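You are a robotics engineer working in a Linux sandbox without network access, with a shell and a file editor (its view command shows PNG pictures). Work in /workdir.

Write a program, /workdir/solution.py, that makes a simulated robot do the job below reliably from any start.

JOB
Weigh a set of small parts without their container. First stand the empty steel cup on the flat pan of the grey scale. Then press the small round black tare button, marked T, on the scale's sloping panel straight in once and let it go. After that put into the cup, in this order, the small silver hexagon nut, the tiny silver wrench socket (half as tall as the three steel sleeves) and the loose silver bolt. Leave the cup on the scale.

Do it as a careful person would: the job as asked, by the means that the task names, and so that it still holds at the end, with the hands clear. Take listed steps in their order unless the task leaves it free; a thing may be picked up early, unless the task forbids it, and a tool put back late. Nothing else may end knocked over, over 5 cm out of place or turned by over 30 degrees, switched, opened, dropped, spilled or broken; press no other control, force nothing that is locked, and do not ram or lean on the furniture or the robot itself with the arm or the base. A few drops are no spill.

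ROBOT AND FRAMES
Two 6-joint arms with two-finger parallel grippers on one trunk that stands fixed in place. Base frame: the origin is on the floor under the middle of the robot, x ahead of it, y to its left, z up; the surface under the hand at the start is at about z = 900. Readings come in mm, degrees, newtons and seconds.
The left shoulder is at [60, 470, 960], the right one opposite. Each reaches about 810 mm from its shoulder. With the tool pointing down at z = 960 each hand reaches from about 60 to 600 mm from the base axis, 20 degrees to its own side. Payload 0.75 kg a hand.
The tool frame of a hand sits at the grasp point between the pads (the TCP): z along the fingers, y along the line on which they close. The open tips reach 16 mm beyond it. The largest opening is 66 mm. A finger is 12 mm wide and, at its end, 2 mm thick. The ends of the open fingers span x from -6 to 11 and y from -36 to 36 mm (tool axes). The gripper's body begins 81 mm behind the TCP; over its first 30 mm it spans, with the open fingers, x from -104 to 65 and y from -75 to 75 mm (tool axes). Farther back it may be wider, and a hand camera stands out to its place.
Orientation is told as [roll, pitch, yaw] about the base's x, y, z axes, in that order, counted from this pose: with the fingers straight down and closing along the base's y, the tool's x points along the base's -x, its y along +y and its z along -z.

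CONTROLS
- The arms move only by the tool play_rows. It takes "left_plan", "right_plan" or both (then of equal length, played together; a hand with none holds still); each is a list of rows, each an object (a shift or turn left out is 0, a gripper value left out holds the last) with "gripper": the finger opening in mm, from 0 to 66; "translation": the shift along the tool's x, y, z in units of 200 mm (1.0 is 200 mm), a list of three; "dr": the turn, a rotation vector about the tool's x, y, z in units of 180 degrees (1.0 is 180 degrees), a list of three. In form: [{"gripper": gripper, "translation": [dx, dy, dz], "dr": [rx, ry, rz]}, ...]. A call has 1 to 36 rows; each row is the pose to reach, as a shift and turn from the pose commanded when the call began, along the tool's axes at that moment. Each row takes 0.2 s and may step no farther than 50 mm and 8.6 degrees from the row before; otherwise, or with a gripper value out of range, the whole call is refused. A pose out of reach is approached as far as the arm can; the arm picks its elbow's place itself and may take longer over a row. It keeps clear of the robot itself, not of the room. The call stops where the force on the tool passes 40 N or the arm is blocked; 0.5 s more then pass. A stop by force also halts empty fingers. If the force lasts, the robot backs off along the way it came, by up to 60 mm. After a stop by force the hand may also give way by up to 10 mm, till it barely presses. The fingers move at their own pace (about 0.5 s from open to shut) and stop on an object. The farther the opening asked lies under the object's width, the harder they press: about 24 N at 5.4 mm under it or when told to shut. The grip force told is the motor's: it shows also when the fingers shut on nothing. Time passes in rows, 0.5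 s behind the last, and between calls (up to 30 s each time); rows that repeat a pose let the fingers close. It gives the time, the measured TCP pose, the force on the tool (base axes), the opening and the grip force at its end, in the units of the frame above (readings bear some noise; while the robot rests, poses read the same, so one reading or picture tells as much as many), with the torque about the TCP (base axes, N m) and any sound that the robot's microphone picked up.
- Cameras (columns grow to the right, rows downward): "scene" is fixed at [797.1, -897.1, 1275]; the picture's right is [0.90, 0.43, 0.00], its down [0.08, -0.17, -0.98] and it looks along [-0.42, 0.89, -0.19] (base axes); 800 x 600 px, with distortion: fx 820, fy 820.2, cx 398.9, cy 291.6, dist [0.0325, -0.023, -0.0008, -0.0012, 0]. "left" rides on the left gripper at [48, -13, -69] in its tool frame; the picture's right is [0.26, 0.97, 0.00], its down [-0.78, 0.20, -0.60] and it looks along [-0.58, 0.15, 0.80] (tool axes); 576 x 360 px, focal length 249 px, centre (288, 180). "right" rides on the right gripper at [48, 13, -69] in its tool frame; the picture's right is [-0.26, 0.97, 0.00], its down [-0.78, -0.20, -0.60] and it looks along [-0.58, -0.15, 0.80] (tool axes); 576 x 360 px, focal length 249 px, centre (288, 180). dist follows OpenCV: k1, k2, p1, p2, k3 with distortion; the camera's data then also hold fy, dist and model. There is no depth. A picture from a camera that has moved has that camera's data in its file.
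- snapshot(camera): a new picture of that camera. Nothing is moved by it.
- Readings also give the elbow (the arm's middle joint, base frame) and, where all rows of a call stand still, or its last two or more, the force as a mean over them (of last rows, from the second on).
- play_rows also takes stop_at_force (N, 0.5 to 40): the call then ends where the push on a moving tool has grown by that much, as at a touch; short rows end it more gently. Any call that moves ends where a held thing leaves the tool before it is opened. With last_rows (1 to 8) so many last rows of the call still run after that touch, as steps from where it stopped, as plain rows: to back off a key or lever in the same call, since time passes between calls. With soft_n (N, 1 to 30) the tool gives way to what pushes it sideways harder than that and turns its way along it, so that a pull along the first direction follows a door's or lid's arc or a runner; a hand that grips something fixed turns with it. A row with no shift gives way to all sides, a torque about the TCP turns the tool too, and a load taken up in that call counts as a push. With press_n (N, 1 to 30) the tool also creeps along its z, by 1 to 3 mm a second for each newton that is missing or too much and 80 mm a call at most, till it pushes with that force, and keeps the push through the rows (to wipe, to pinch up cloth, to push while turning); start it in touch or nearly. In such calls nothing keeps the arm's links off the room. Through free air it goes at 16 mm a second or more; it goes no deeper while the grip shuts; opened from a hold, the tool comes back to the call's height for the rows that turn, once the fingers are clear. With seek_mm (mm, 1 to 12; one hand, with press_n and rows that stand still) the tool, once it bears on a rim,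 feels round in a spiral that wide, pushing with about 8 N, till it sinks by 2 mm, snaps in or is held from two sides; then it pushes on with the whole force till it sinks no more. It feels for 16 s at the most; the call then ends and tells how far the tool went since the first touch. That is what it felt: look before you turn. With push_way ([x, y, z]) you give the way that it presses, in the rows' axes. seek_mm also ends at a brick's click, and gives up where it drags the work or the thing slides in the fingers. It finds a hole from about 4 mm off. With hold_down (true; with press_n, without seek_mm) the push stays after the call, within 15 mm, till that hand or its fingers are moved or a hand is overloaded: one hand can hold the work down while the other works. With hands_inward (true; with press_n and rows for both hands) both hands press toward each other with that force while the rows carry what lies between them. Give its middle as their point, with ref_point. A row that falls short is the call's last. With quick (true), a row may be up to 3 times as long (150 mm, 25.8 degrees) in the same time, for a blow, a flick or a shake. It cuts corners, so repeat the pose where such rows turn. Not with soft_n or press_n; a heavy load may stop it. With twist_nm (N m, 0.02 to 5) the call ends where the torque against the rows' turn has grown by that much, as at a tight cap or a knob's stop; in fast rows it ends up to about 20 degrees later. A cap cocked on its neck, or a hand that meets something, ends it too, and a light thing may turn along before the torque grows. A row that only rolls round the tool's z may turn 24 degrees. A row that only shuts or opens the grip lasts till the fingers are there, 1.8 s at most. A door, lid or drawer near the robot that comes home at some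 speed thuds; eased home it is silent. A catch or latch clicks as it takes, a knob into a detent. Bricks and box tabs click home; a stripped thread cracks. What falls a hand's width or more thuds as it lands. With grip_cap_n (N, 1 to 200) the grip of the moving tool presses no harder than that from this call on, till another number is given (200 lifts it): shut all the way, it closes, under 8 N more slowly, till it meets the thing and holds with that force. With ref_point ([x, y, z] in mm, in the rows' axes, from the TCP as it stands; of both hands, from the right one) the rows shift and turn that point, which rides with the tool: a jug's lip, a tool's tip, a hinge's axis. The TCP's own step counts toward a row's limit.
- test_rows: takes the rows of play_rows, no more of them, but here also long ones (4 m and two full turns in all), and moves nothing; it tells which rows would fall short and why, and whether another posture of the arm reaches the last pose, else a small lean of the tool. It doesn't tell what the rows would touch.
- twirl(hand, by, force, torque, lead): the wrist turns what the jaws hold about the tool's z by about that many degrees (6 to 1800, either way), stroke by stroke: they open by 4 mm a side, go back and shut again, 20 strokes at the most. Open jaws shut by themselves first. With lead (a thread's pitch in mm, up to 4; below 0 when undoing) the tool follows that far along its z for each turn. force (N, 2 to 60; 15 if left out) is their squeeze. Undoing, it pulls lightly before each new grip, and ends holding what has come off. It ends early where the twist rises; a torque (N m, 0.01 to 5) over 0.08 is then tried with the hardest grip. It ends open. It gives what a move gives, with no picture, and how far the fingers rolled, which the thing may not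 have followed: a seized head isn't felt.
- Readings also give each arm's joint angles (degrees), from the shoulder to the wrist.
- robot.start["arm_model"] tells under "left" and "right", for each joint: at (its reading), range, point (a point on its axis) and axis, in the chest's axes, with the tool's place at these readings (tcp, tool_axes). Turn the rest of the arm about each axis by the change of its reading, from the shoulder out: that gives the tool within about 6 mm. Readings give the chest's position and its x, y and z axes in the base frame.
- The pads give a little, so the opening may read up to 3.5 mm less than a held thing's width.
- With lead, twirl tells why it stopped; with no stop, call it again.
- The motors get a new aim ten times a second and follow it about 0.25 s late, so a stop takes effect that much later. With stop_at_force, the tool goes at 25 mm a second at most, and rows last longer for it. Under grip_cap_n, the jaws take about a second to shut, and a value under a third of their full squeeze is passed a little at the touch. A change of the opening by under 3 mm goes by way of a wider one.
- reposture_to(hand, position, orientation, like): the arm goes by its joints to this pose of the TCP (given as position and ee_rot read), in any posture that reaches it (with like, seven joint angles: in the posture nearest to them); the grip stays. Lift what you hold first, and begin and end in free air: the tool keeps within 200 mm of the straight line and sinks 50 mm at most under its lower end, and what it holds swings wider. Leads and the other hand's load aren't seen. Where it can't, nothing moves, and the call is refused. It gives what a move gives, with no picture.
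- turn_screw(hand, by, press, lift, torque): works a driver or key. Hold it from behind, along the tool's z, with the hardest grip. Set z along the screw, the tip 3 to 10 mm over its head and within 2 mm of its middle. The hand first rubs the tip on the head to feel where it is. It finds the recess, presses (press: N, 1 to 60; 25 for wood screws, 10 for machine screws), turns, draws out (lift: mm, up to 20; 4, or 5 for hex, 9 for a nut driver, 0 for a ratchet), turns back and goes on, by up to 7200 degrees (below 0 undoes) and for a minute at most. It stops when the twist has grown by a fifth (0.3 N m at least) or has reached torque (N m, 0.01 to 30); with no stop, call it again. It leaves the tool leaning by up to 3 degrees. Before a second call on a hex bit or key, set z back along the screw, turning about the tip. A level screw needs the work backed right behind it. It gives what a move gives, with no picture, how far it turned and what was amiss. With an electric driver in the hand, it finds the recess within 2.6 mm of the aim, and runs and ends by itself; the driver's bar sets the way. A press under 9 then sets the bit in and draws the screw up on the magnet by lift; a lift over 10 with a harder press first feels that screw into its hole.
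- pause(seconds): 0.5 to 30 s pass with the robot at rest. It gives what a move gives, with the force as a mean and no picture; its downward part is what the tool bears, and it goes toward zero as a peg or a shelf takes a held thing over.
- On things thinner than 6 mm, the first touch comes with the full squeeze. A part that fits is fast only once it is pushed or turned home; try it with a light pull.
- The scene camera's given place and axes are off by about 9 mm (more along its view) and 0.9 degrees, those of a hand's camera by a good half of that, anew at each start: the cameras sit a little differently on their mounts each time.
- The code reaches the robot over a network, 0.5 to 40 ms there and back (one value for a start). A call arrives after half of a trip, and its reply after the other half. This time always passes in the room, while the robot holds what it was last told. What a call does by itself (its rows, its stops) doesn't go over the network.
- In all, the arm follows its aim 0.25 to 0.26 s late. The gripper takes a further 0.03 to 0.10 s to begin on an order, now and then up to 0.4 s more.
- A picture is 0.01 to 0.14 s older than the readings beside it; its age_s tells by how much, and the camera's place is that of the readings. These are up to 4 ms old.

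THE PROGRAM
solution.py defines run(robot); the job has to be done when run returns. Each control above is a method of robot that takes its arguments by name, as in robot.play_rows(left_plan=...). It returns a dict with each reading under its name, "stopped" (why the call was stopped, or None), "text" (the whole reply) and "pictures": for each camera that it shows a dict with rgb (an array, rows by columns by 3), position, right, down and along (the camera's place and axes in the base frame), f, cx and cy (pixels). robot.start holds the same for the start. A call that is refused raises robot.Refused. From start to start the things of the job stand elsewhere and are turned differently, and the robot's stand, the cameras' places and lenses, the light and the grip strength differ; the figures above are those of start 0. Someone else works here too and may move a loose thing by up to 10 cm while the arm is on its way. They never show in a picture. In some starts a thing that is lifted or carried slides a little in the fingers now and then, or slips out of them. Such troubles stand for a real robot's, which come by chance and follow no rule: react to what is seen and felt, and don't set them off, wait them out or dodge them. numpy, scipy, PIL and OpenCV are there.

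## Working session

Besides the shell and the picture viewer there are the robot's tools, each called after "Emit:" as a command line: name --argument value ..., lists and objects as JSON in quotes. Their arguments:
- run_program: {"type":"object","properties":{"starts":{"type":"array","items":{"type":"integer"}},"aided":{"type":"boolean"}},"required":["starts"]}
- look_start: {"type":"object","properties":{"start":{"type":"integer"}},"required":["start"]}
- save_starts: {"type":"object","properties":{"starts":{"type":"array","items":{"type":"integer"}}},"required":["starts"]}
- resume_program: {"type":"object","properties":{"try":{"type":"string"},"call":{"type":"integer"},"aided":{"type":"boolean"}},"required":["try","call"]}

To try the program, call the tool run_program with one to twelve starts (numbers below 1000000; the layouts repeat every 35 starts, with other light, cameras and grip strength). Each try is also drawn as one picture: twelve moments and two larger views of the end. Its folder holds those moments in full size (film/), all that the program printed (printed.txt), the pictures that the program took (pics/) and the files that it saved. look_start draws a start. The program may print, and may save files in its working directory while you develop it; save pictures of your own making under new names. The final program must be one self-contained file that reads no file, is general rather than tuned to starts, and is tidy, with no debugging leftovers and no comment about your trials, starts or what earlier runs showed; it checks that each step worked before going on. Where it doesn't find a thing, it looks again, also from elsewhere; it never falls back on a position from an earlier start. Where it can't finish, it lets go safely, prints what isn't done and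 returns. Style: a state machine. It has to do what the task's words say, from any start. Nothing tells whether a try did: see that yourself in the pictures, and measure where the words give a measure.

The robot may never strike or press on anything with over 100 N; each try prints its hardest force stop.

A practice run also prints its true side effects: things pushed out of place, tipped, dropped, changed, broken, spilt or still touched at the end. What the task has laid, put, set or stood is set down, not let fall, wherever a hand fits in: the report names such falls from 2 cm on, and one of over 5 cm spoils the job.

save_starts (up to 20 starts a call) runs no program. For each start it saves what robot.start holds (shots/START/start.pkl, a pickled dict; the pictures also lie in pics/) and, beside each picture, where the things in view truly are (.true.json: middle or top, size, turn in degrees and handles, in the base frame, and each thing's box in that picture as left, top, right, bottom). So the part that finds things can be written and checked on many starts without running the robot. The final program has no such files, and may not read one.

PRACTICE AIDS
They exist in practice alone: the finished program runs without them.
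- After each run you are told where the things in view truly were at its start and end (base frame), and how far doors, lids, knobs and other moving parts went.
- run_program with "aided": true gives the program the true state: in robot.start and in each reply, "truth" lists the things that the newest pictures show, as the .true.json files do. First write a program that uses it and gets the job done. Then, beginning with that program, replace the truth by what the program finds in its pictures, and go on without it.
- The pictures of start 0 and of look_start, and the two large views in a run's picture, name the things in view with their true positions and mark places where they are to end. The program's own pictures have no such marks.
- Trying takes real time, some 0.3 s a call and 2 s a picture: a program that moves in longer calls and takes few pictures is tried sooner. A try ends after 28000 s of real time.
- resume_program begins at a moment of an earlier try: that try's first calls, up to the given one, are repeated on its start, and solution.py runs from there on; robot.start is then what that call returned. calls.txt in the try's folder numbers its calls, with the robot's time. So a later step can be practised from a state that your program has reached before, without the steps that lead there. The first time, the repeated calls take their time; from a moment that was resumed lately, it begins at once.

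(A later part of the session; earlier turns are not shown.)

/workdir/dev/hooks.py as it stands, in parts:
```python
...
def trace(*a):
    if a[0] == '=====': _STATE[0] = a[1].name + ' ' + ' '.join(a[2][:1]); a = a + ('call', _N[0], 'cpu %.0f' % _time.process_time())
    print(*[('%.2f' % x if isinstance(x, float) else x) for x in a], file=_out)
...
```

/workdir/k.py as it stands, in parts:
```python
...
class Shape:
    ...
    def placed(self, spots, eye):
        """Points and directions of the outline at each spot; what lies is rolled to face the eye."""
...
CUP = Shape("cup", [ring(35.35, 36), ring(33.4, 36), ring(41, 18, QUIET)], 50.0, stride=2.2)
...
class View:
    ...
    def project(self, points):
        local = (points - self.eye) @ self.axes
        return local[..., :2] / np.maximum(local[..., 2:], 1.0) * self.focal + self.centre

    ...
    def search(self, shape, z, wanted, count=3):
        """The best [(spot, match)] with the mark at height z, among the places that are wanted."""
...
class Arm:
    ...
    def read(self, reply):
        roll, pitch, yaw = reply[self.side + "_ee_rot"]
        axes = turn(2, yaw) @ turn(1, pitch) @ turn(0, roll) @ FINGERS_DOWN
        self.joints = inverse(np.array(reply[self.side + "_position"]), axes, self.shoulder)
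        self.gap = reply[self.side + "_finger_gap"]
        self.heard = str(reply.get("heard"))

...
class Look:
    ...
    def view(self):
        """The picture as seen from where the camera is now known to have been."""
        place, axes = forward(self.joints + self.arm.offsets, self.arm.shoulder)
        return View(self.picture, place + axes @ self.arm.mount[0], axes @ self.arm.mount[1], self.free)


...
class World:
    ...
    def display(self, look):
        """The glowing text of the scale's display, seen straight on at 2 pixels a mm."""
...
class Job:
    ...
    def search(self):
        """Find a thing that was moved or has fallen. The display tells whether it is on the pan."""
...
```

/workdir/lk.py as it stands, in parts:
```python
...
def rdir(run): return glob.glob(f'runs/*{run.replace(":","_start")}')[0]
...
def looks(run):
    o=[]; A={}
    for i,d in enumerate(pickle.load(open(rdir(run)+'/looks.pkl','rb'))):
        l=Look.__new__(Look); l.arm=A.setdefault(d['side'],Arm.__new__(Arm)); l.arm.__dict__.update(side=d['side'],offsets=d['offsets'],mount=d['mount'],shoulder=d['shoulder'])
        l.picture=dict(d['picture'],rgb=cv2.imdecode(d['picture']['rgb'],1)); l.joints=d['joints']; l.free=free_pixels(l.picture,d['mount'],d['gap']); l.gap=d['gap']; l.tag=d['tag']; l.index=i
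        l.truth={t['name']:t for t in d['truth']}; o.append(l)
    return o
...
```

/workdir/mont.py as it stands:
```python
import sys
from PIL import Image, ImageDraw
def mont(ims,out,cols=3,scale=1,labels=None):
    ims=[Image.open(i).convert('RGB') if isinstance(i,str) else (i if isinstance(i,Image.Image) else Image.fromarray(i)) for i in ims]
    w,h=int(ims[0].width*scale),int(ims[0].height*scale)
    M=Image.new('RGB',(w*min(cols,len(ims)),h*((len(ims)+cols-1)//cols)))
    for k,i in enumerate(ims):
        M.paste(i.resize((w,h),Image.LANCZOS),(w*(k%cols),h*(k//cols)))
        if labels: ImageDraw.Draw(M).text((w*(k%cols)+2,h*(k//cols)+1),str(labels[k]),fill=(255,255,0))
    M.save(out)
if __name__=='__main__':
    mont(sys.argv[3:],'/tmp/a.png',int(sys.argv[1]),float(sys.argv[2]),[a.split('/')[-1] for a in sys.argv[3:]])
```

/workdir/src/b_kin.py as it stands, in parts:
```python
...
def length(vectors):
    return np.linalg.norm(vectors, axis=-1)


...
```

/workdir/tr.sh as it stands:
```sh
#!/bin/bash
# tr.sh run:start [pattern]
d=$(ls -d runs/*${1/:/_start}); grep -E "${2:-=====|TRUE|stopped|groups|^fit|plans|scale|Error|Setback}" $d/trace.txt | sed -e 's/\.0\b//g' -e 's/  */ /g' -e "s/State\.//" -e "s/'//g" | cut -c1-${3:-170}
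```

```bash
cd /workdir && ls runs/*9_start8; cat runs/*9_start8/printed.txt; ./tr.sh 9:8 '=====|EVENT|Setback|same_text|release|TRUE|^fit|plans|scale|groups' 200 | sed -e 's/\[cup, button, nut, socket, bolt\]//' | head -150
```

```text
calls.txt
film
film.png
fits.png
looks.pkl
moves.pkl
pics
printed.txt
solution.py
trace.txt
grasp: stopped in row 9 (right hand): the held thing left the tool; the commanded pose is now the measured one
grasp: the bolt is not in the fingers
recover: stopped in row 2 (right hand): the held thing left the tool; the commanded pose is now the measured one
relay: stopped in row 8 (right hand): the held thing left the tool; the commanded pose is now the measured one
===== SURVEY  call 0 cpu 1
 look 0 TRUE cup [465, -55, 925] y0 t0 button [346, 240, 964] yNone tNone nut [321, -5, 904] y171 t0 socket [391, -5, 914] y-110 t0 bolt [431, -181, 909] y167 t0 
groups cup 0.75 [466. -62. 950. 0.] 1:0.86,7:0.82,0:0.80 | true [465, -55, 925]
groups nut 1.04 [341. -3. 908. 49.] 11:0.93,3:0.89,6:0.84 | 0.09 [413. -12. 908. 13.] 6:0.46,11:0.45,8:0.44 | true [321, -5, 904]
groups socket 1.17 [384. -23. 928. 16.] 0:0.97,6:0.93,10:0.90 | 0.26 [648. -9. 928. -10.] 10:0.66 | true [391, -5, 914]
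groups button 0.70 [348. 263. 966. -2.] 4:0.81,5:0.81,12:0.73 | true [346, 240, 964]
groups button 0.84 [343. 238. 966. -2.] 5:0.86,4:0.84,6:0.78 | 0.00 [ 543. -162. 966. 19.] 0:0.40 | true [346, 240, 964]
scale [343.2 238.2 966. -0. ] [343.2 238.2 966. -1.8]
groups cup 0.89 [464. -56. 950. 0.] 1:0.85,7:0.83,0:0.82 | 0.07 [447. -32. 950. 0.] 6:0.47 | true [465, -55, 925]
groups nut 1.13 [321. -7. 908. -7.] 11:0.93,3:0.88,6:0.87 | 0.05 [390. -3. 908. 14.] 9:0.45,2:0.42 | true [321, -5, 904]
groups socket 1.37 [389. -6. 928. 6.] 0:0.95,6:0.94,10:0.94 | 0.22 [510. -89. 928. 18.] 11:0.62 | true [391, -5, 914]
groups bolt 0.71 [ 430. -182. 908. 348.] 0:0.82,10:0.75,1:0.73 | 0.45 [ 424. -177. 908. 164.] 10:0.70,8:0.67,0:0.57 | true [431, -181, 909]
groups sleeve 0.79 [ 554. -220. 955. 0.] 0:0.97,3:0.95 | 0.56 [ 547. -160. 955. 0.] 0:0.96 | 0.53 [ 550. -279. 955. 0.] 0:0.88,3:0.63 | 0.04 [467. -57. 955. 0.] 1:0.44 | true 
===== CHOOSE  call 30 cpu 74
===== APPROACH  call 30 cpu 74
plans 17.80 [ 474.8 -23.8 940.8 25. 1.5 -158.8] 6.35 [443. -81.9 942.9 7.5 -0. -90.4]
fit cup was [464.5 -56.1 950. 0. ] [-0.6 -0. 0. 0. ] 0.83 [-0.6 -0. 0. 0. ] 0.83 true [465, -55, 925]
fit cup was [464.2 -55.6 950. 0. ] [ 0.6 -0.3 0. 0. ] 0.77 [ 0.6 -0.3 0. 0. ] 0.76 true [465, -55, 925]
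===== GRASP  call 38 cpu 74
 look 16 TRUE cup [463, -54, 927] y-5 t3 INHAND [-5.3 28.9 18.4]
 look 17 TRUE cup [455, -44, 956] y-5 t3 INHAND [-5.6 28.5 18.8]
===== CHOOSE  call 45 cpu 74
===== STAND_CUP  call 45 cpu 74
 look 18 TRUE cup [471, 301, 1053] y25 t6 INHAND [-2.1 26.9 22.5]
 look 19 TRUE cup [473, 298, 1033] y25 t6 INHAND [-2.5 27.9 20.5]
 look 20 TRUE cup [474, 297, 1030] y25 t0 
fit cup was [ 469.2 298.1 1055. 30. ] [ 3.2 -4.4 0. -30. ] 0.79 [ 2.2 -5.8 0. -30. ] 0.77 true [474, 297, 1030]
===== CHECK  call 55 cpu 74
same_text 60.47
same_text 60.47
===== CHOOSE [button, nut, socket, bolt] call 58 cpu 74
===== TARE [button, nut, socket, bolt] call 58 cpu 74
fit button was [343.4 237.5 966. -1.8] [-0.7 -0.4 0. 2.5] 0.75 true [346, 240, 964]
fit button was [343.4 237.3 966. 0.7] [0.2 0.3 0. 0.2] 0.77 true [346, 240, 964]
 EVENT call 66 t 150.70 at [332.7 238.2 991.4 24.6 19.3 36.4] gap 0.00 click
===== CHECK [button, nut, socket, bolt] call 67 cpu 75
same_text 59.94
same_text 99.78
===== CHOOSE [nut, socket, bolt] call 70 cpu 75
===== APPROACH [nut, socket, bolt] call 70 cpu 75
plans 0.00 [323.6 -7.5 915. -0. 0. 54.5] 0.00 [323.6 -7.5 915. -0. 0. -67. ]
fit nut was [320.6 -7.2 908. -6.7] [ 0.5 -0.5 0. 0.1] 0.87 true [321, -5, 904]
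fit nut was [320.7 -7.9 908. -6.6] [ 0.1 -0.3 0. -2.4] 0.86 true [321, -5, 904]
===== GRASP [nut, socket, bolt] call 77 cpu 75
 look 27 TRUE INHAND [ 3.8 3.6 10.2]
 look 28 TRUE nut [321, -6, 939] y171 t0 INHAND [3.7 2.9 9.5]
===== CHOOSE [nut, socket, bolt] call 84 cpu 75
===== FILL [nut, socket, bolt] call 84 cpu 75
release [ 473.5 293. 1037.2 0. 0. 60. ] room 2.74 part [ -1.3 -1.5 -28. ] [-0. 0. 1.]
 look 29 TRUE nut [452, 303, 1120] y-142 t21 INHAND [ 0.3 1.8 11.1]
fit cup was [ 472.8 293. 1055. 0. ] [-1.1 0.8 0. 0. ] 0.78 [-1.1 0.8 0. 0. ] 0.78 true [474, 297, 1030]
 look 30 TRUE nut [470, 294, 1026] y-143 t1 INHAND [ 0.8 2.2 11.5]
 look 31 TRUE cup [472, 296, 1030] y24 t0 nut [468, 293, 1013] y-145 t0 
fit cup was [ 472.1 293.6 1055. 0. ] [-0.9 0.1 0. 0. ] 0.86 [-0.9 0.1 0. 0. ] 0.86 true [472, 296, 1030]
===== CHECK [nut, socket, bolt] call 99 cpu 76
same_text 52.87
same_text 53.37
===== CHOOSE [socket, bolt] call 101 cpu 76
===== APPROACH [socket, bolt] call 101 cpu 76
plans 1.62 [391.5 -8.5 927.3 9. 0.1 0.9] 0.72 [391.9 -6.1 927.3 6. -0.4 -3.7]
fit socket was [390.8 -7.5 928. 5.7] [-0.2 -0.2 0. 5.5] 0.96 [-4.1 14. 0. 4.1] 0.31 true [391, -5, 914]
fit socket was [390.7 -7.6 928. 11.1] [-0.1 -0.4 0. -0.4] 0.97 [-13.4 6.7 0. -15.7] 0.37 true [391, -5, 914]
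===== GRASP [socket, bolt] call 108 cpu 77
 look 35 TRUE socket [391, -6, 914] y-109 t0 INHAND [ 4.8 1.6 11. ]
 look 36 TRUE socket [389, -2, 950] y-110 t0 INHAND [ 5.4 2.4 11.2]
===== CHOOSE [socket, bolt] call 115 cpu 77
===== FILL [socket, bolt] call 115 cpu 77
release [ 480.2 289.1 1044.2 20. 0. -20. ] room 3.20 part [ 11.2 -3.8 -21.8] [-0.2 0. 1. ]
 look 37 TRUE socket [450, 309, 1116] y-103 t12 INHAND [ 5.8 3.6 13.6]
fit cup was [ 471.2 293.7 1055. 0. ] [-0.7 -1. 0. 0. ] 0.72 [ 0.9 -1.9 0. 0. ] 0.68 true [472, 296, 1030]
 look 38 TRUE socket [483, 289, 1028] y-103 t11 INHAND [ 4.5 2.6 14.4]
 look 39 TRUE cup [472, 295, 1030] y24 t0 nut [466, 292, 1013] y-144 t0 socket [486, 287, 1023] y-105 t0 
fit cup was [ 470.7 293.1 1055. 0. ] [-0. -3.3 0. 0. ] 0.80 [-0.9 -1.8 0. 0. ] 0.76 true [472, 295, 1030]
===== CHECK [socket, bolt] call 130 cpu 78
same_text 91.03
same_text 58.40
===== CHOOSE [bolt] call 132 cpu 78
===== APPROACH [bolt] call 132 cpu 78
plans inf None 19.53 [ 438.2 -184.5 915.2 -12. 13.5 -47.8]
fit bolt was [ 430.1 -182.7 908.5 347.8] [ 1. 0.3 0. -0.3] 0.69 [ 0.8 0.3 0. -0.1] 0.67 true [431, -181, 909]
fit bolt was [ 430.6 -182.6 908.5 347.4] [ 0.1 0.3 0. -0.4] 0.67 [ 0.3 0.5 0. -0.1] 0.65 true [431, -181, 909]
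===== GRASP [bolt] call 140 cpu 78
 look 43 TRUE bolt [431, -182, 909] y165 t2 INHAND [4.5 1.1 9.3]
 EVENT call 146 t 275.10 at [ 446.3 -184.5 946.9 -11.9 13.6 -47.8] gap 0.00 stopped in row 9 (right hand): the held thing left the tool; the comma 
Setback stopped in row 9 (right hand): the held thing left the tool; the commanded pose is now the measured one
===== RECOVER [bolt] call 146 cpu 78
===== CHOOSE [bolt] call 147 cpu 78
===== SEARCH [bolt] call 147 cpu 78
 look 44 TRUE bolt [432, -181, 909] y166 t0 
groups bolt 0.46 [ 430. -184. 908. 348.] 44:0.86 | 0.12 [ 621. -283. 908. 274.] 44:0.52 | true [432, -181, 909]
===== APPROACH [bolt] call 151 cpu 79
plans inf None 19.53 [ 438.4 -185.5 915.2 -12. 13.5 -47.8]
fit bolt was [ 430.2 -183.7 908.5 347.7] [ 1.8 1.1 0. -0.4] 0.69 [ 1.8 1.1 0. -0.3] 0.68 true [432, -181, 909]
fit bolt was [ 431.5 -183. 908.5 347.3] [ 0.4 0.7 0. -0.6] 0.68 [ 0.4 0.7 0. -0.6] 0.67 true [432, -181, 909]
===== GRASP [bolt] call 159 cpu 79
 look 47 TRUE bolt [432, -182, 909] y166 t0 INHAND [5.1 0.5 8.3]
 look 48 TRUE bolt [436, -181, 909] y162 t0 INHAND [-1.3 0.5 42.6]
Setback the bolt is not in the fingers
===== RECOVER [bolt] call 166 cpu 79
 EVENT call 167 t 308.20 at [ 450. -184. 953.2 -11.5 13.8 -48. ] gap 0.00 stopped in row 2 (right hand): the held thing left the tool; the comma 
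Setback stopped in row 2 (right hand): the held thing left the tool; the commanded pose is now the measured one
===== RECOVER [bolt] call 167 cpu 79
===== CHOOSE [bolt] call 168 cpu 79
===== SEARCH [bolt] call 168 cpu 79
groups bolt 0.44 [ 435. -184. 908. 343.] 49:0.84 | 0.14 [ 622. -283. 908. 273.] 49:0.54 | true [436, -181, 909]
===== APPROACH [bolt] call 171 cpu 80
plans inf None 19.53 [ 442.5 -186.2 915.2 -11. 14.4 -52. ]
fit bolt was [ 434.6 -183.8 908.5 343.1] [ 1.6 1.2 0. -0.2] 0.69 [ 1.5 1.3 0. -0.4] 0.68 true [436, -181, 909]
fit bolt was [ 435.7 -183. 908.5 342.9] [ 0. 0.6 0. -0.4] 0.67 [ 1.2 0.4 0. -179.1] 0.54 true [436, -181, 909]
===== GRASP [bolt] call 178 cpu 80
 look 52 TRUE bolt [436, -180, 909] y160 t2 INHAND [ 5.2 0.8 13.3]
 look 53 TRUE bolt [443, -182, 938] y160 t2 INHAND [ 5.1 0.7 13.6]
===== CHOOSE [bolt] call 185 cpu 80
===== RELAY [bolt] call 185 cpu 80
 EVENT call 186 t 341.30 at [ 446.5 -148.8 956.2 -7.1 15.1 -64.6] gap 0.00 stopped in row 8 (right hand): the held thing left the tool; the comma 
Setback stopped in row 8 (right hand): the held thing left the tool; the commanded pose is now the measured one
===== RECOVER [bolt] call 186 cpu 80
===== CHOOSE [bolt] call 187 cpu 80
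===== SEARCH [bolt] call 187 cpu 80
 look 54 TRUE bolt [447, -169, 907] y165 t60 
groups bolt 0.44 [ 445. -172. 908. 349.] 54:0.84 | 0.12 [ 622. -282. 908. 275.] 54:0.52 | true [447, -169, 907]
===== APPROACH [bolt] call 190 cpu 81
plans inf None 19.53 [ 453.4 -174. 915.2 -12.2 13.3 -46.7]
fit bolt was [ 445.2 -172.4 908.5 348.8] [1.8 1. 0. 0.7] 0.70 [1.8 1. 0. 0.9] 0.70 true [447, -169, 907]
fit bolt was [ 446.5 -171.7 908.5 349.5] [ 0.2 0.6 0. -0.8] 0.70 [ 0.2 0.6 0. -0.8] 0.69 true [447, -169, 907]
===== GRASP [bolt] call 198 cpu 81
 look 57 TRUE bolt [446, -170, 908] y165 t60 INHAND [ 5.1 1.6 10.6]
 look 58 TRUE bolt [455, -171, 940] y165 t60 INHAND [ 5. 1.9 11.7]
===== CHOOSE [bolt] call 205 cpu 81
===== RELAY [bolt] call 205 cpu 81
 look 59 TRUE bolt [411, -19, 935] y122 t60 INHAND [ 4.9 1.6 10.9]
 look 60 TRUE bolt [410, -19, 907] y121 t60 INHAND [ 4.7 1.3 11.4]
fit bolt was [410. -20. 908.5 -54.5] [ -0.5 -1. 0. 359.9] 0.74 [ -0.6 -1. 0. 360.1] 0.74 true [410, -19, 907]
===== CHOOSE [bolt] call 214 cpu 82
===== APPROACH [bolt] call 214 cpu 82
plans 23.48 [411.4 -23.8 917. 18. 0. 0. ] 16.77 [ 414.7 -28.3 914.6 6.9 23. -107.1]
fit bolt was [409.5 -21. 908.5 305.5] [-1.6 -0.1 0. 1.5] 0.83 [-1.7 -0.2 0. 0.5] 0.81 true [410, -19, 907]
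fit bolt was [408.8 -21.1 908.5 307. ] [-1.6 0. 0. 0.4] 0.78 [-1.6 0. 0. 0.2] 0.77 true [410, -19, 907]
===== GRASP [bolt] call 222 cpu 82
 look 64 TRUE bolt [410, -20, 908] y124 t60 INHAND [8.7 2.5 8.8]
 look 65 TRUE bolt [404, -12, 938] y123 t60 INHAND [9. 2.3 9.5]
===== CHOOSE [bolt] call 229 cpu 82
===== FILL [bolt] call 229 cpu 82
release [ 467.9 297.1 1045.8 10. -10. 140. ] room 2.23 part [ -1.4 3. -19.9] [-0.4 0.8 -0.5]
 look 66 TRUE bolt [454, 294, 1122] y-74 t79 INHAND [ 5.2 -0.2 11.1]
fit cup was [ 470.9 290.4 1055. 0. ] [-0.3 1.9 0. 0. ] 0.71 [-0.3 1.9 0. 0. ] 0.71 true [472, 295, 1030]
 look 67 TRUE nut [466, 292, 1013] y-145 t0 socket [487, 287, 1023] y-105 t0 bolt [471, 290, 1039] y-69 t77 INHAND [ 5.8 -0.6 11.8]
 look 68 TRUE cup [474, 294, 1030] y24 t0 nut [467, 292, 1013] y-144 t0 socket [491, 289, 1023] y-108 t5 bolt [472, 293, 1027] y-70 t63 
fit cup was [ 470.5 291.8 1055. 0. ] [0.9 0. 0. 0. ] 0.89 [ 0.9 -0. 0. 0. ] 0.89 true [474, 294, 1030]
===== CHECK [bolt] call 244 cpu 83
```

View /workdir/runs/009_start8/fits.png

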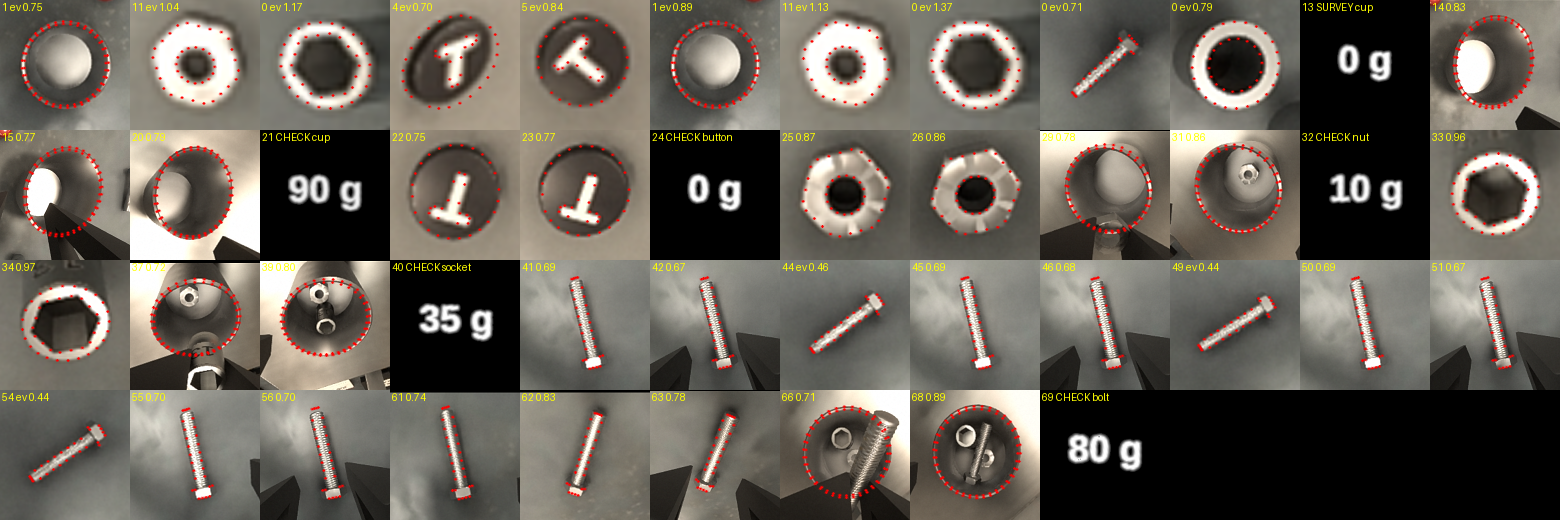

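```bash
cd /workdir && awk '/===== GRASP \[.bolt/,/===== (RECOVER|CHOOSE)/' runs/009_start8/trace.txt | sed -e 's/\.0\b//g' -e 's/  */ /g' | cut -c1-170
```

```text
(no output)
```

```bash
cd /workdir && python3 lk.py 9:8 3 0.9 "[43,47,52,53,57,64]"
```

```text
(no output)
```

View /tmp/a.png

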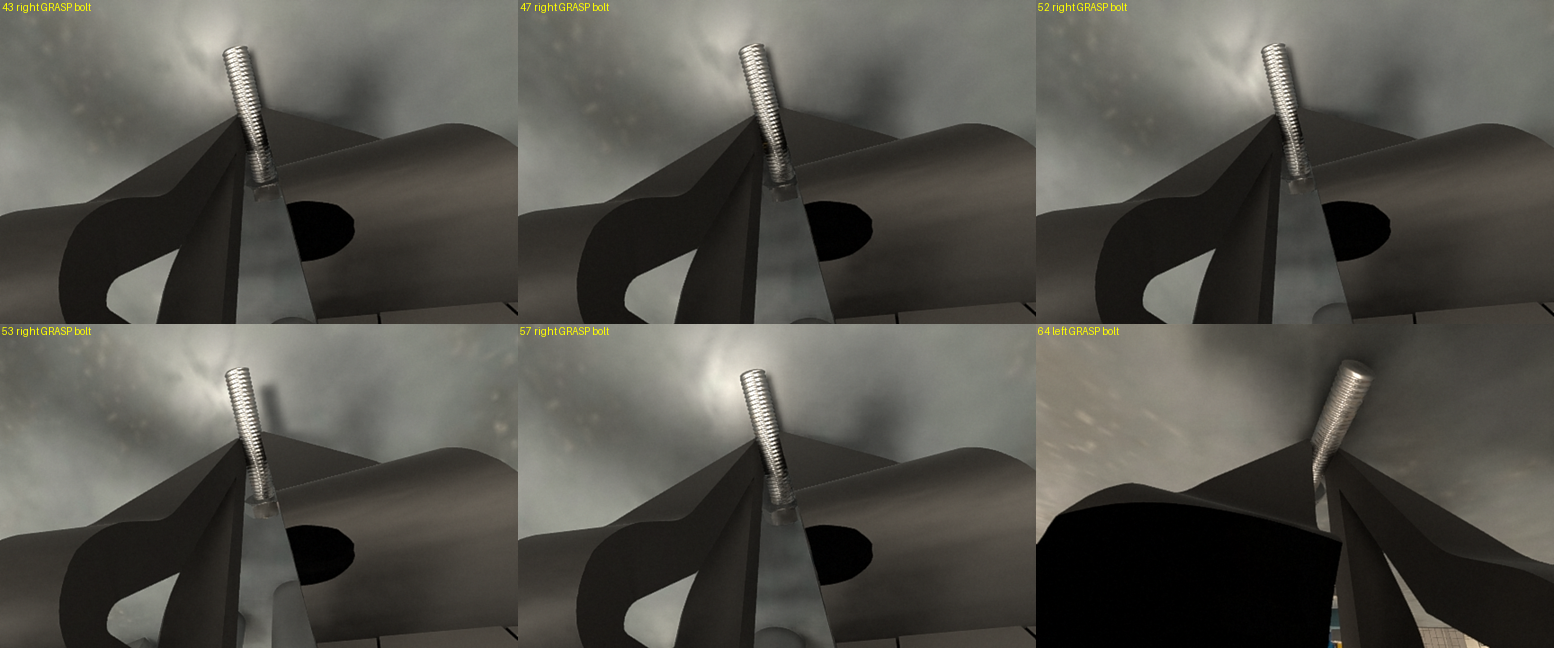

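```bash
cd /workdir && awk '/===== State.GRASP \[.bolt/,/===== State.(RECOVER|CHOOSE)/' runs/009_start8/trace.txt | sed -e 's/\.0\b//g' -e 's/  */ /g' | cut -c1-170
```

```text
===== State.GRASP ['bolt'] call 140 cpu 78
 141 r 1 [ 446.7 -186.1 939.9 -12. 13.5 -47.8] err [-0.5 0.1 0.8 -0.6 0.1 0.2] F [26. 14. 2.] gap 28.00 t 269.40
 142 r 2 [ 441.5 -184.9 923.7 -11.9 13.6 -48.3] err [ 0.1 -0.1 0.8 -0.3 0. 0.1] F [24. 14. 1.] gap 28.00 t 270.50
 143 r 3 [ 438.8 -184.3 915.2 -11.8 13.7 -48.6] err [ 0.1 -0.4 0.6 -0.3 0. 0.1] F [24. 14. 0.] gap 28.00 t 271.80
grip 0 -> 8.40 33.40 err [-0.1 -0.1 1. -0.2 0.1 0.1]
load [ 2.6 -0. 8.9] [-1. -0. -0.3]
 look 43 TRUE bolt [431, -182, 909] y165 t2 INHAND [4.5 1.1 9.3]
 EVENT call 146 t 275.10 at [ 446.3 -184.5 946.9 -11.9 13.6 -47.8] gap 0.00 stopped in row 9 (right hand): the held thing left the tool; the comma 
Setback stopped in row 9 (right hand): the held thing left the tool; the commanded pose is now the measured one
===== State.RECOVER ['bolt'] call 146 cpu 78
===== State.GRASP ['bolt'] call 159 cpu 79
 160 r 1 [ 447.7 -186.4 939.9 -11.9 13.6 -48. ] err [-0.9 -0.3 -0.3 -0.2 0. 0.1] F [26. 15. 3.] gap 28.00 t 301.60
 161 r 2 [ 442.6 -185.2 923.7 -11.8 13.7 -48.5] err [ 0. -1.3 0.7 -0.3 0. 0. ] F [25. 14. 1.] gap 28.00 t 302.80
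 162 r 3 [ 439.9 -184.5 915.2 -11.8 13.7 -48.8] err [ 0.3 0.4 -0.2 0.1 0.2 -0.1] F [23. 12. 1.] gap 28.00 t 304.10
grip 0 -> 8.40 32.80 err [ 0.1 0.5 -0.5 0.1 0.3 0.1]
load [3.1 0. 7.5] [-1. -0. -0.3]
 look 47 TRUE bolt [432, -182, 909] y166 t0 INHAND [5.1 0.5 8.3]
 165 r 6 [ 448.3 -186.5 947.8 -11.9 13.6 -48. ] err [-0.1 2.4 1.9 0.3 0.4 0.1] F [-23. -12. -6.] gap 0.00 t 307.30
 look 48 TRUE bolt [436, -181, 909] y162 t0 INHAND [-1.3 0.5 42.6]
Setback the bolt is not in the fingers
===== State.RECOVER ['bolt'] call 166 cpu 79
===== State.GRASP ['bolt'] call 178 cpu 80
 179 r 2 [ 451.3 -187.6 939.9 -11. 14.3 -51.9] err [-0.2 0.7 1.3 -0.4 -0.1 0.1] F [25. 14. 3.] gap 28.00 t 333.10
 180 r 2 [ 446.3 -186. 923.7 -10.9 14.4 -52.4] err [-1.4 -0.3 -0.8 -0.1 0.1 -0.2] F [25. 14. 1.] gap 28.00 t 334.40
 181 r 3 [ 443.7 -185.2 915.2 -10.8 14.5 -52.7] err [ 1.3 1.3 5.8 0.3 0. -0. ] F [6. 2. 4.] gap 28.00 t 335.90
grip 0 -> 8.30 33.30 err [ 1.2 2. 4.6 0.5 0.3 -0.3]
load [ 2.1 -0. 12.5] [-1. 0. -0.3]
 look 52 TRUE bolt [436, -180, 909] y160 t2 INHAND [ 5.2 0.8 13.3]
 184 r 6 [ 451.9 -187.8 947.8 -11. 14.3 -51.9] err [ 0.1 2.3 1.3 0.2 0.1 -0. ] F [-24. -13. -6.] gap 8.30 t 339.20
 look 53 TRUE bolt [443, -182, 938] y160 t2 INHAND [ 5.1 0.7 13.6]
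===== State.CHOOSE ['bolt'] call 185 cpu 80
===== State.GRASP ['bolt'] call 198 cpu 81
 199 r 1 [ 462.7 -174.6 939.9 -12.4 13.2 -46.1] err [ 1.2 -0.5 0.4 -0.4 0. 0.1] F [31. 16. 4.] gap 27.90 t 366.30
 200 r 2 [ 457.5 -173.6 923.7 -12.3 13.3 -46.6] err [-1.3 0.2 0.1 -0.4 0.1 0.1] F [28. 16. 1.] gap 27.90 t 367.60
 201 r 3 [ 454.8 -173. 915.2 -12.2 13.3 -46.8] err [ 0.4 0.3 1.5 -0.1 0.1 0.3] F [26. 15. 1.] gap 27.90 t 368.90
grip 0 -> 8.50 32.80 err [-0.5 0.3 1. 0. -0. 0.2]
load [2.2 0. 8.8] [-1. -0. -0.3]
 look 57 TRUE bolt [446, -170, 908] y165 t60 INHAND [ 5.1 1.6 10.6]
 204 r 5 [ 463.3 -174.7 947.8 -12.4 13.2 -46.1] err [ 0.4 0.6 1.5 0.1 -0.1 0.3] F [-28. -16. -7.] gap 8.50 t 371.90
 look 58 TRUE bolt [455, -171, 940] y165 t60 INHAND [ 5. 1.9 11.7]
===== State.CHOOSE ['bolt'] call 205 cpu 81
===== State.GRASP ['bolt'] call 222 cpu 82
 223 l 1 [405.4 -17.4 941.8 18. 0.6 2. ] err [ 0.4 0. -0.7 -0. 0.1 0.1] F [-0. 1. 5.] gap 28.00 t 402.60
 224 l 2 [408.5 -21.5 925.6 18. 0.6 2. ] err [-0. 1.7 -0. -0.2 0.1 0. ] F [-6. 10. 2.] gap 28.00 t 403.90
 225 l 3 [410.2 -23.7 917. 18. 0.6 2. ] err [ 0.5 -0.5 1.7 -0.1 0. 0.2] F [-14. 22. -2.] gap 28.00 t 405.40
grip 0 -> 8.50 33.10 err [ 1.2 -1.3 2. 0.3 0. 0.2]
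load [5.3 0. 9.3] [-0.9 -0. 0.3]
 look 64 TRUE bolt [410, -20, 908] y124 t60 INHAND [8.7 2.5 8.8]
 228 l 5 [405. -16.9 949.7 18. 0.6 2. ] err [ 0.7 -0.4 -0.2 -0.3 -0.1 0.1] F [-0. 2. -9.] gap 8.50 t 408.60
 look 65 TRUE bolt [404, -12, 938] y123 t60 INHAND [9. 2.3 9.5]
===== State.CHOOSE ['bolt'] call 229 cpu 82
```

```bash
cd /workdir && ls runs; grep -B3 -A3 click runs/007_start*/trace.txt | cut -c1-200 | head -20
cat > t13.py <<'E'
from lk import *
import re
ims=[]
for run,idx in (('9:8',[30,38,67]),('9:22',[30,38,46])):
    L=looks(run)
    tr=open(rdir(run)+'/trace.txt').read()
    for i in idx:
        l=L[i]; v=l.view()
        m=re.search(r'look %d .*?fit cup was \[(.*?)\]'%(i+1),tr,re.S); c=np.array(m.group(1).split(),float)
        f=v.search(CUP,1055,lambda p: length(p-c[:3])<20)
        print(run,i,c,[(s-c,round(float(m),2)) for s,m in f[:2]])
        J=v.rgb.copy()
        for u in v.project(CUP.placed((f[0][0] if f else c)[None],v.eye)[0][0])[:72]: cv2.circle(J,tuple(int(x) for x in u),2,(255,0,0),-1)
        ims.append(J)
mont(ims,'/tmp/a.png',3,0.8,['']*6)
E
python3 t13.py; cat t12.py
```

```text
003_start0
004_start2
004_start3
005_start3
006_start0
006_start1
006_start10
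006_start12
006_start2
006_start22
006_start4
006_start5
006_start7
006_start8
007_start2
008_start0
008_start22
008_start4
008_start8
009_start22
009_start25
009_start8
  72 l 5 [336.9 341.4 988.2  28.9  10.9  18.9] err [-0.9 -1.3 -1.3  0.7  0.4 -0.1] F [-2. -1.  6.] gap 0.00  
  73 l 1 [336.9 341.4 988.2  28.9  10.9  18.9] err [-0.3  0.5 -1.2  0.1  0.1  0.2] F [-10.   5.  -7.] gap 0.00  
  74 l 1 [336.9 341.4 988.2  28.9  10.9  18.9] err [ 0.   0.3 -0.2  0.1  0.1  0.2] F [-9.  5. -4.] gap 0.00  
  75 l 7 [344.6 341.  975.3  29.   10.6  18.4] err [-0.7  0.   2.9  0.5  0.1 -0.1] F [-7.  0. 16.] gap 0.00  heard=click
  look 22 TRUE button [347.0, 340.0, 963.0] yNone tNone 2.0
  77 l 5 [ 320.6  342.3 1015.7   28.7   11.4   19.9] err [-0.6 -0.2  3.7  1.   0.1  0.2] F [  3.   0. -10.] gap 0.00  
  78 l 14 [ 392.4  398.7 1200.    59.7    7.7    4.5] err [-2.2  1.6  5.7  1.  -0.1  0. ] F [ 7. -5.  9.] gap 0.00  
9:8 30 [ 472.1  293.6 1055.     0. ] [(array([1.7, 2.2, 0. , 0. ]), 0.34)]
9:8 38 [ 470.7  293.1 1055.     0. ] []
9:8 67 [ 470.5  291.8 1055.     0. ] [(array([ 0.8, -0.4,  0. ,  0. ]), 0.65), (array([ 0.6, -0. ,  0. ,  0. ]), 0.61)]
9:22 30 [ 523.8  459.7 1055.     0. ] [(array([-0.1, -0.4,  0. ,  0. ]), 0.69), (array([-0.2, -0.4,  0. ,  0. ]), 0.69)]
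9:22 38 [ 523.9  459.  1055.     0. ] [(array([-0.5, -0.7,  0. ,  0. ]), 0.75), (array([-0.6, -0.6,  0. ,  0. ]), 0.74)]
9:22 46 [ 523.4  458.6 1055.     0. ] [(array([ 1.2, -0.4,  0. ,  0. ]), 0.56), (array([ 1.2, -0.4,  0. ,  0. ]), 0.56)]
from lk import *
T=[]
for run,idx,b in (('7:2',[19,23,30,37,44],[346.6,340.8]),):
    w=World([]); w.scale=np.r_[b,966,0]
    T=[w.display(looks(run)[i]) for i in idx]
    m=12; print(np.array([[cv2.matchTemplate(a,b[m:-m,m:-m],cv2.TM_CCOEFF_NORMED).max()*100 for a in T] for b in T]))
```

View /tmp/a.png

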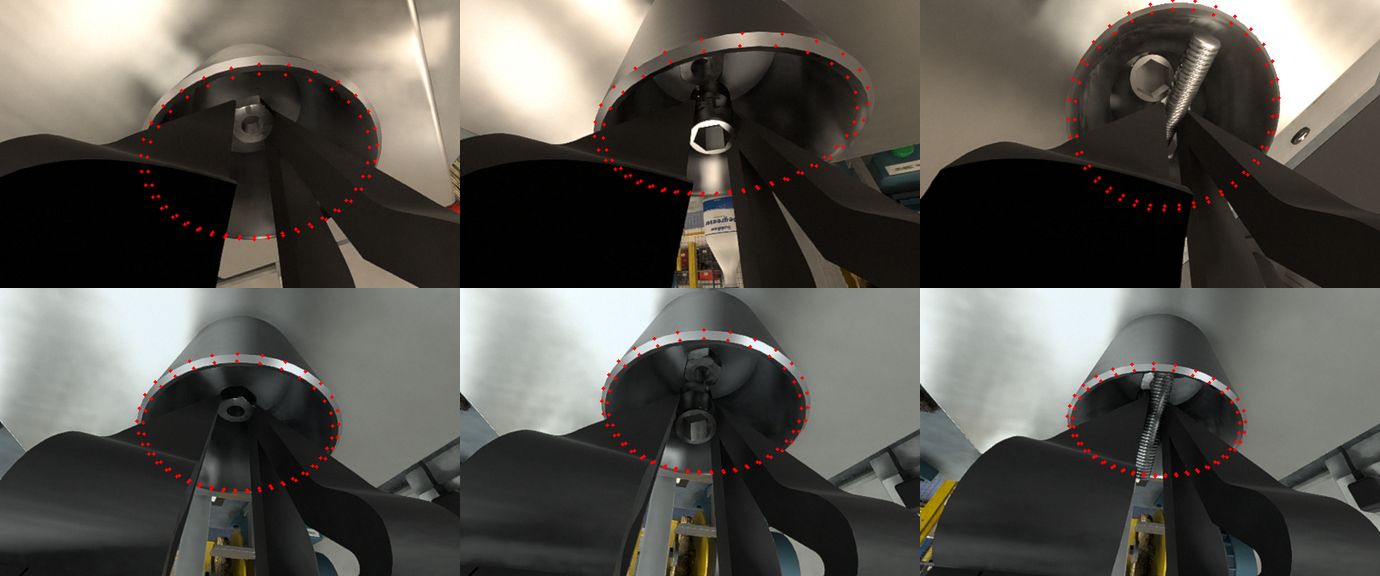

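```bash
cd /workdir && cat > t12.py <<'E'
from lk import *
import re
for run in sys.argv[1:]:
    tr=open(rdir(run)+'/trace.txt').read()
    w=World([]); w.scale=np.array(re.findall(r'^scale \[(.*?)\]',tr,re.M)[-1].split(),float)
    L=looks(run); L=[L[13]]+[l for l in L if l.tag.startswith('CHECK')]
    T=[w.display(l) for l in L]
    for name,f in (('plain',lambda t:t),('dog',lambda t:t-cv2.GaussianBlur(t,(0,0),5))):
        m=12; M=np.array([[cv2.matchTemplate(f(a),f(b)[m:-m,m:-m],cv2.TM_CCOEFF_NORMED).max()*100 for a in T] for b in T])
        print(run,name,'0/0 %.1f 10/35 %.1f 35/80 %.1f 90/80 %.1f 0/10 %.1f'%(M[0,2],M[3,4],M[4,5],M[1,5],M[2,3]))
E
python3 t12.py 9:8 9:22 9:25
```

```text
9:8 plain 0/0 99.6 10/35 91.2 35/80 94.8 90/80 98.1 0/10 63.6
9:8 dog 0/0 98.5 10/35 71.0 35/80 84.8 90/80 92.4 0/10 34.1
9:22 plain 0/0 98.9 10/35 89.5 35/80 92.9 90/80 97.1 0/10 65.5
9:22 dog 0/0 95.1 10/35 65.0 35/80 75.7 90/80 87.5 0/10 36.9
9:25 plain 0/0 99.9 10/35 91.1 35/80 94.3 90/80 97.9 0/10 61.7
9:25 dog 0/0 99.7 10/35 71.6 35/80 84.3 90/80 92.4 0/10 34.0
```

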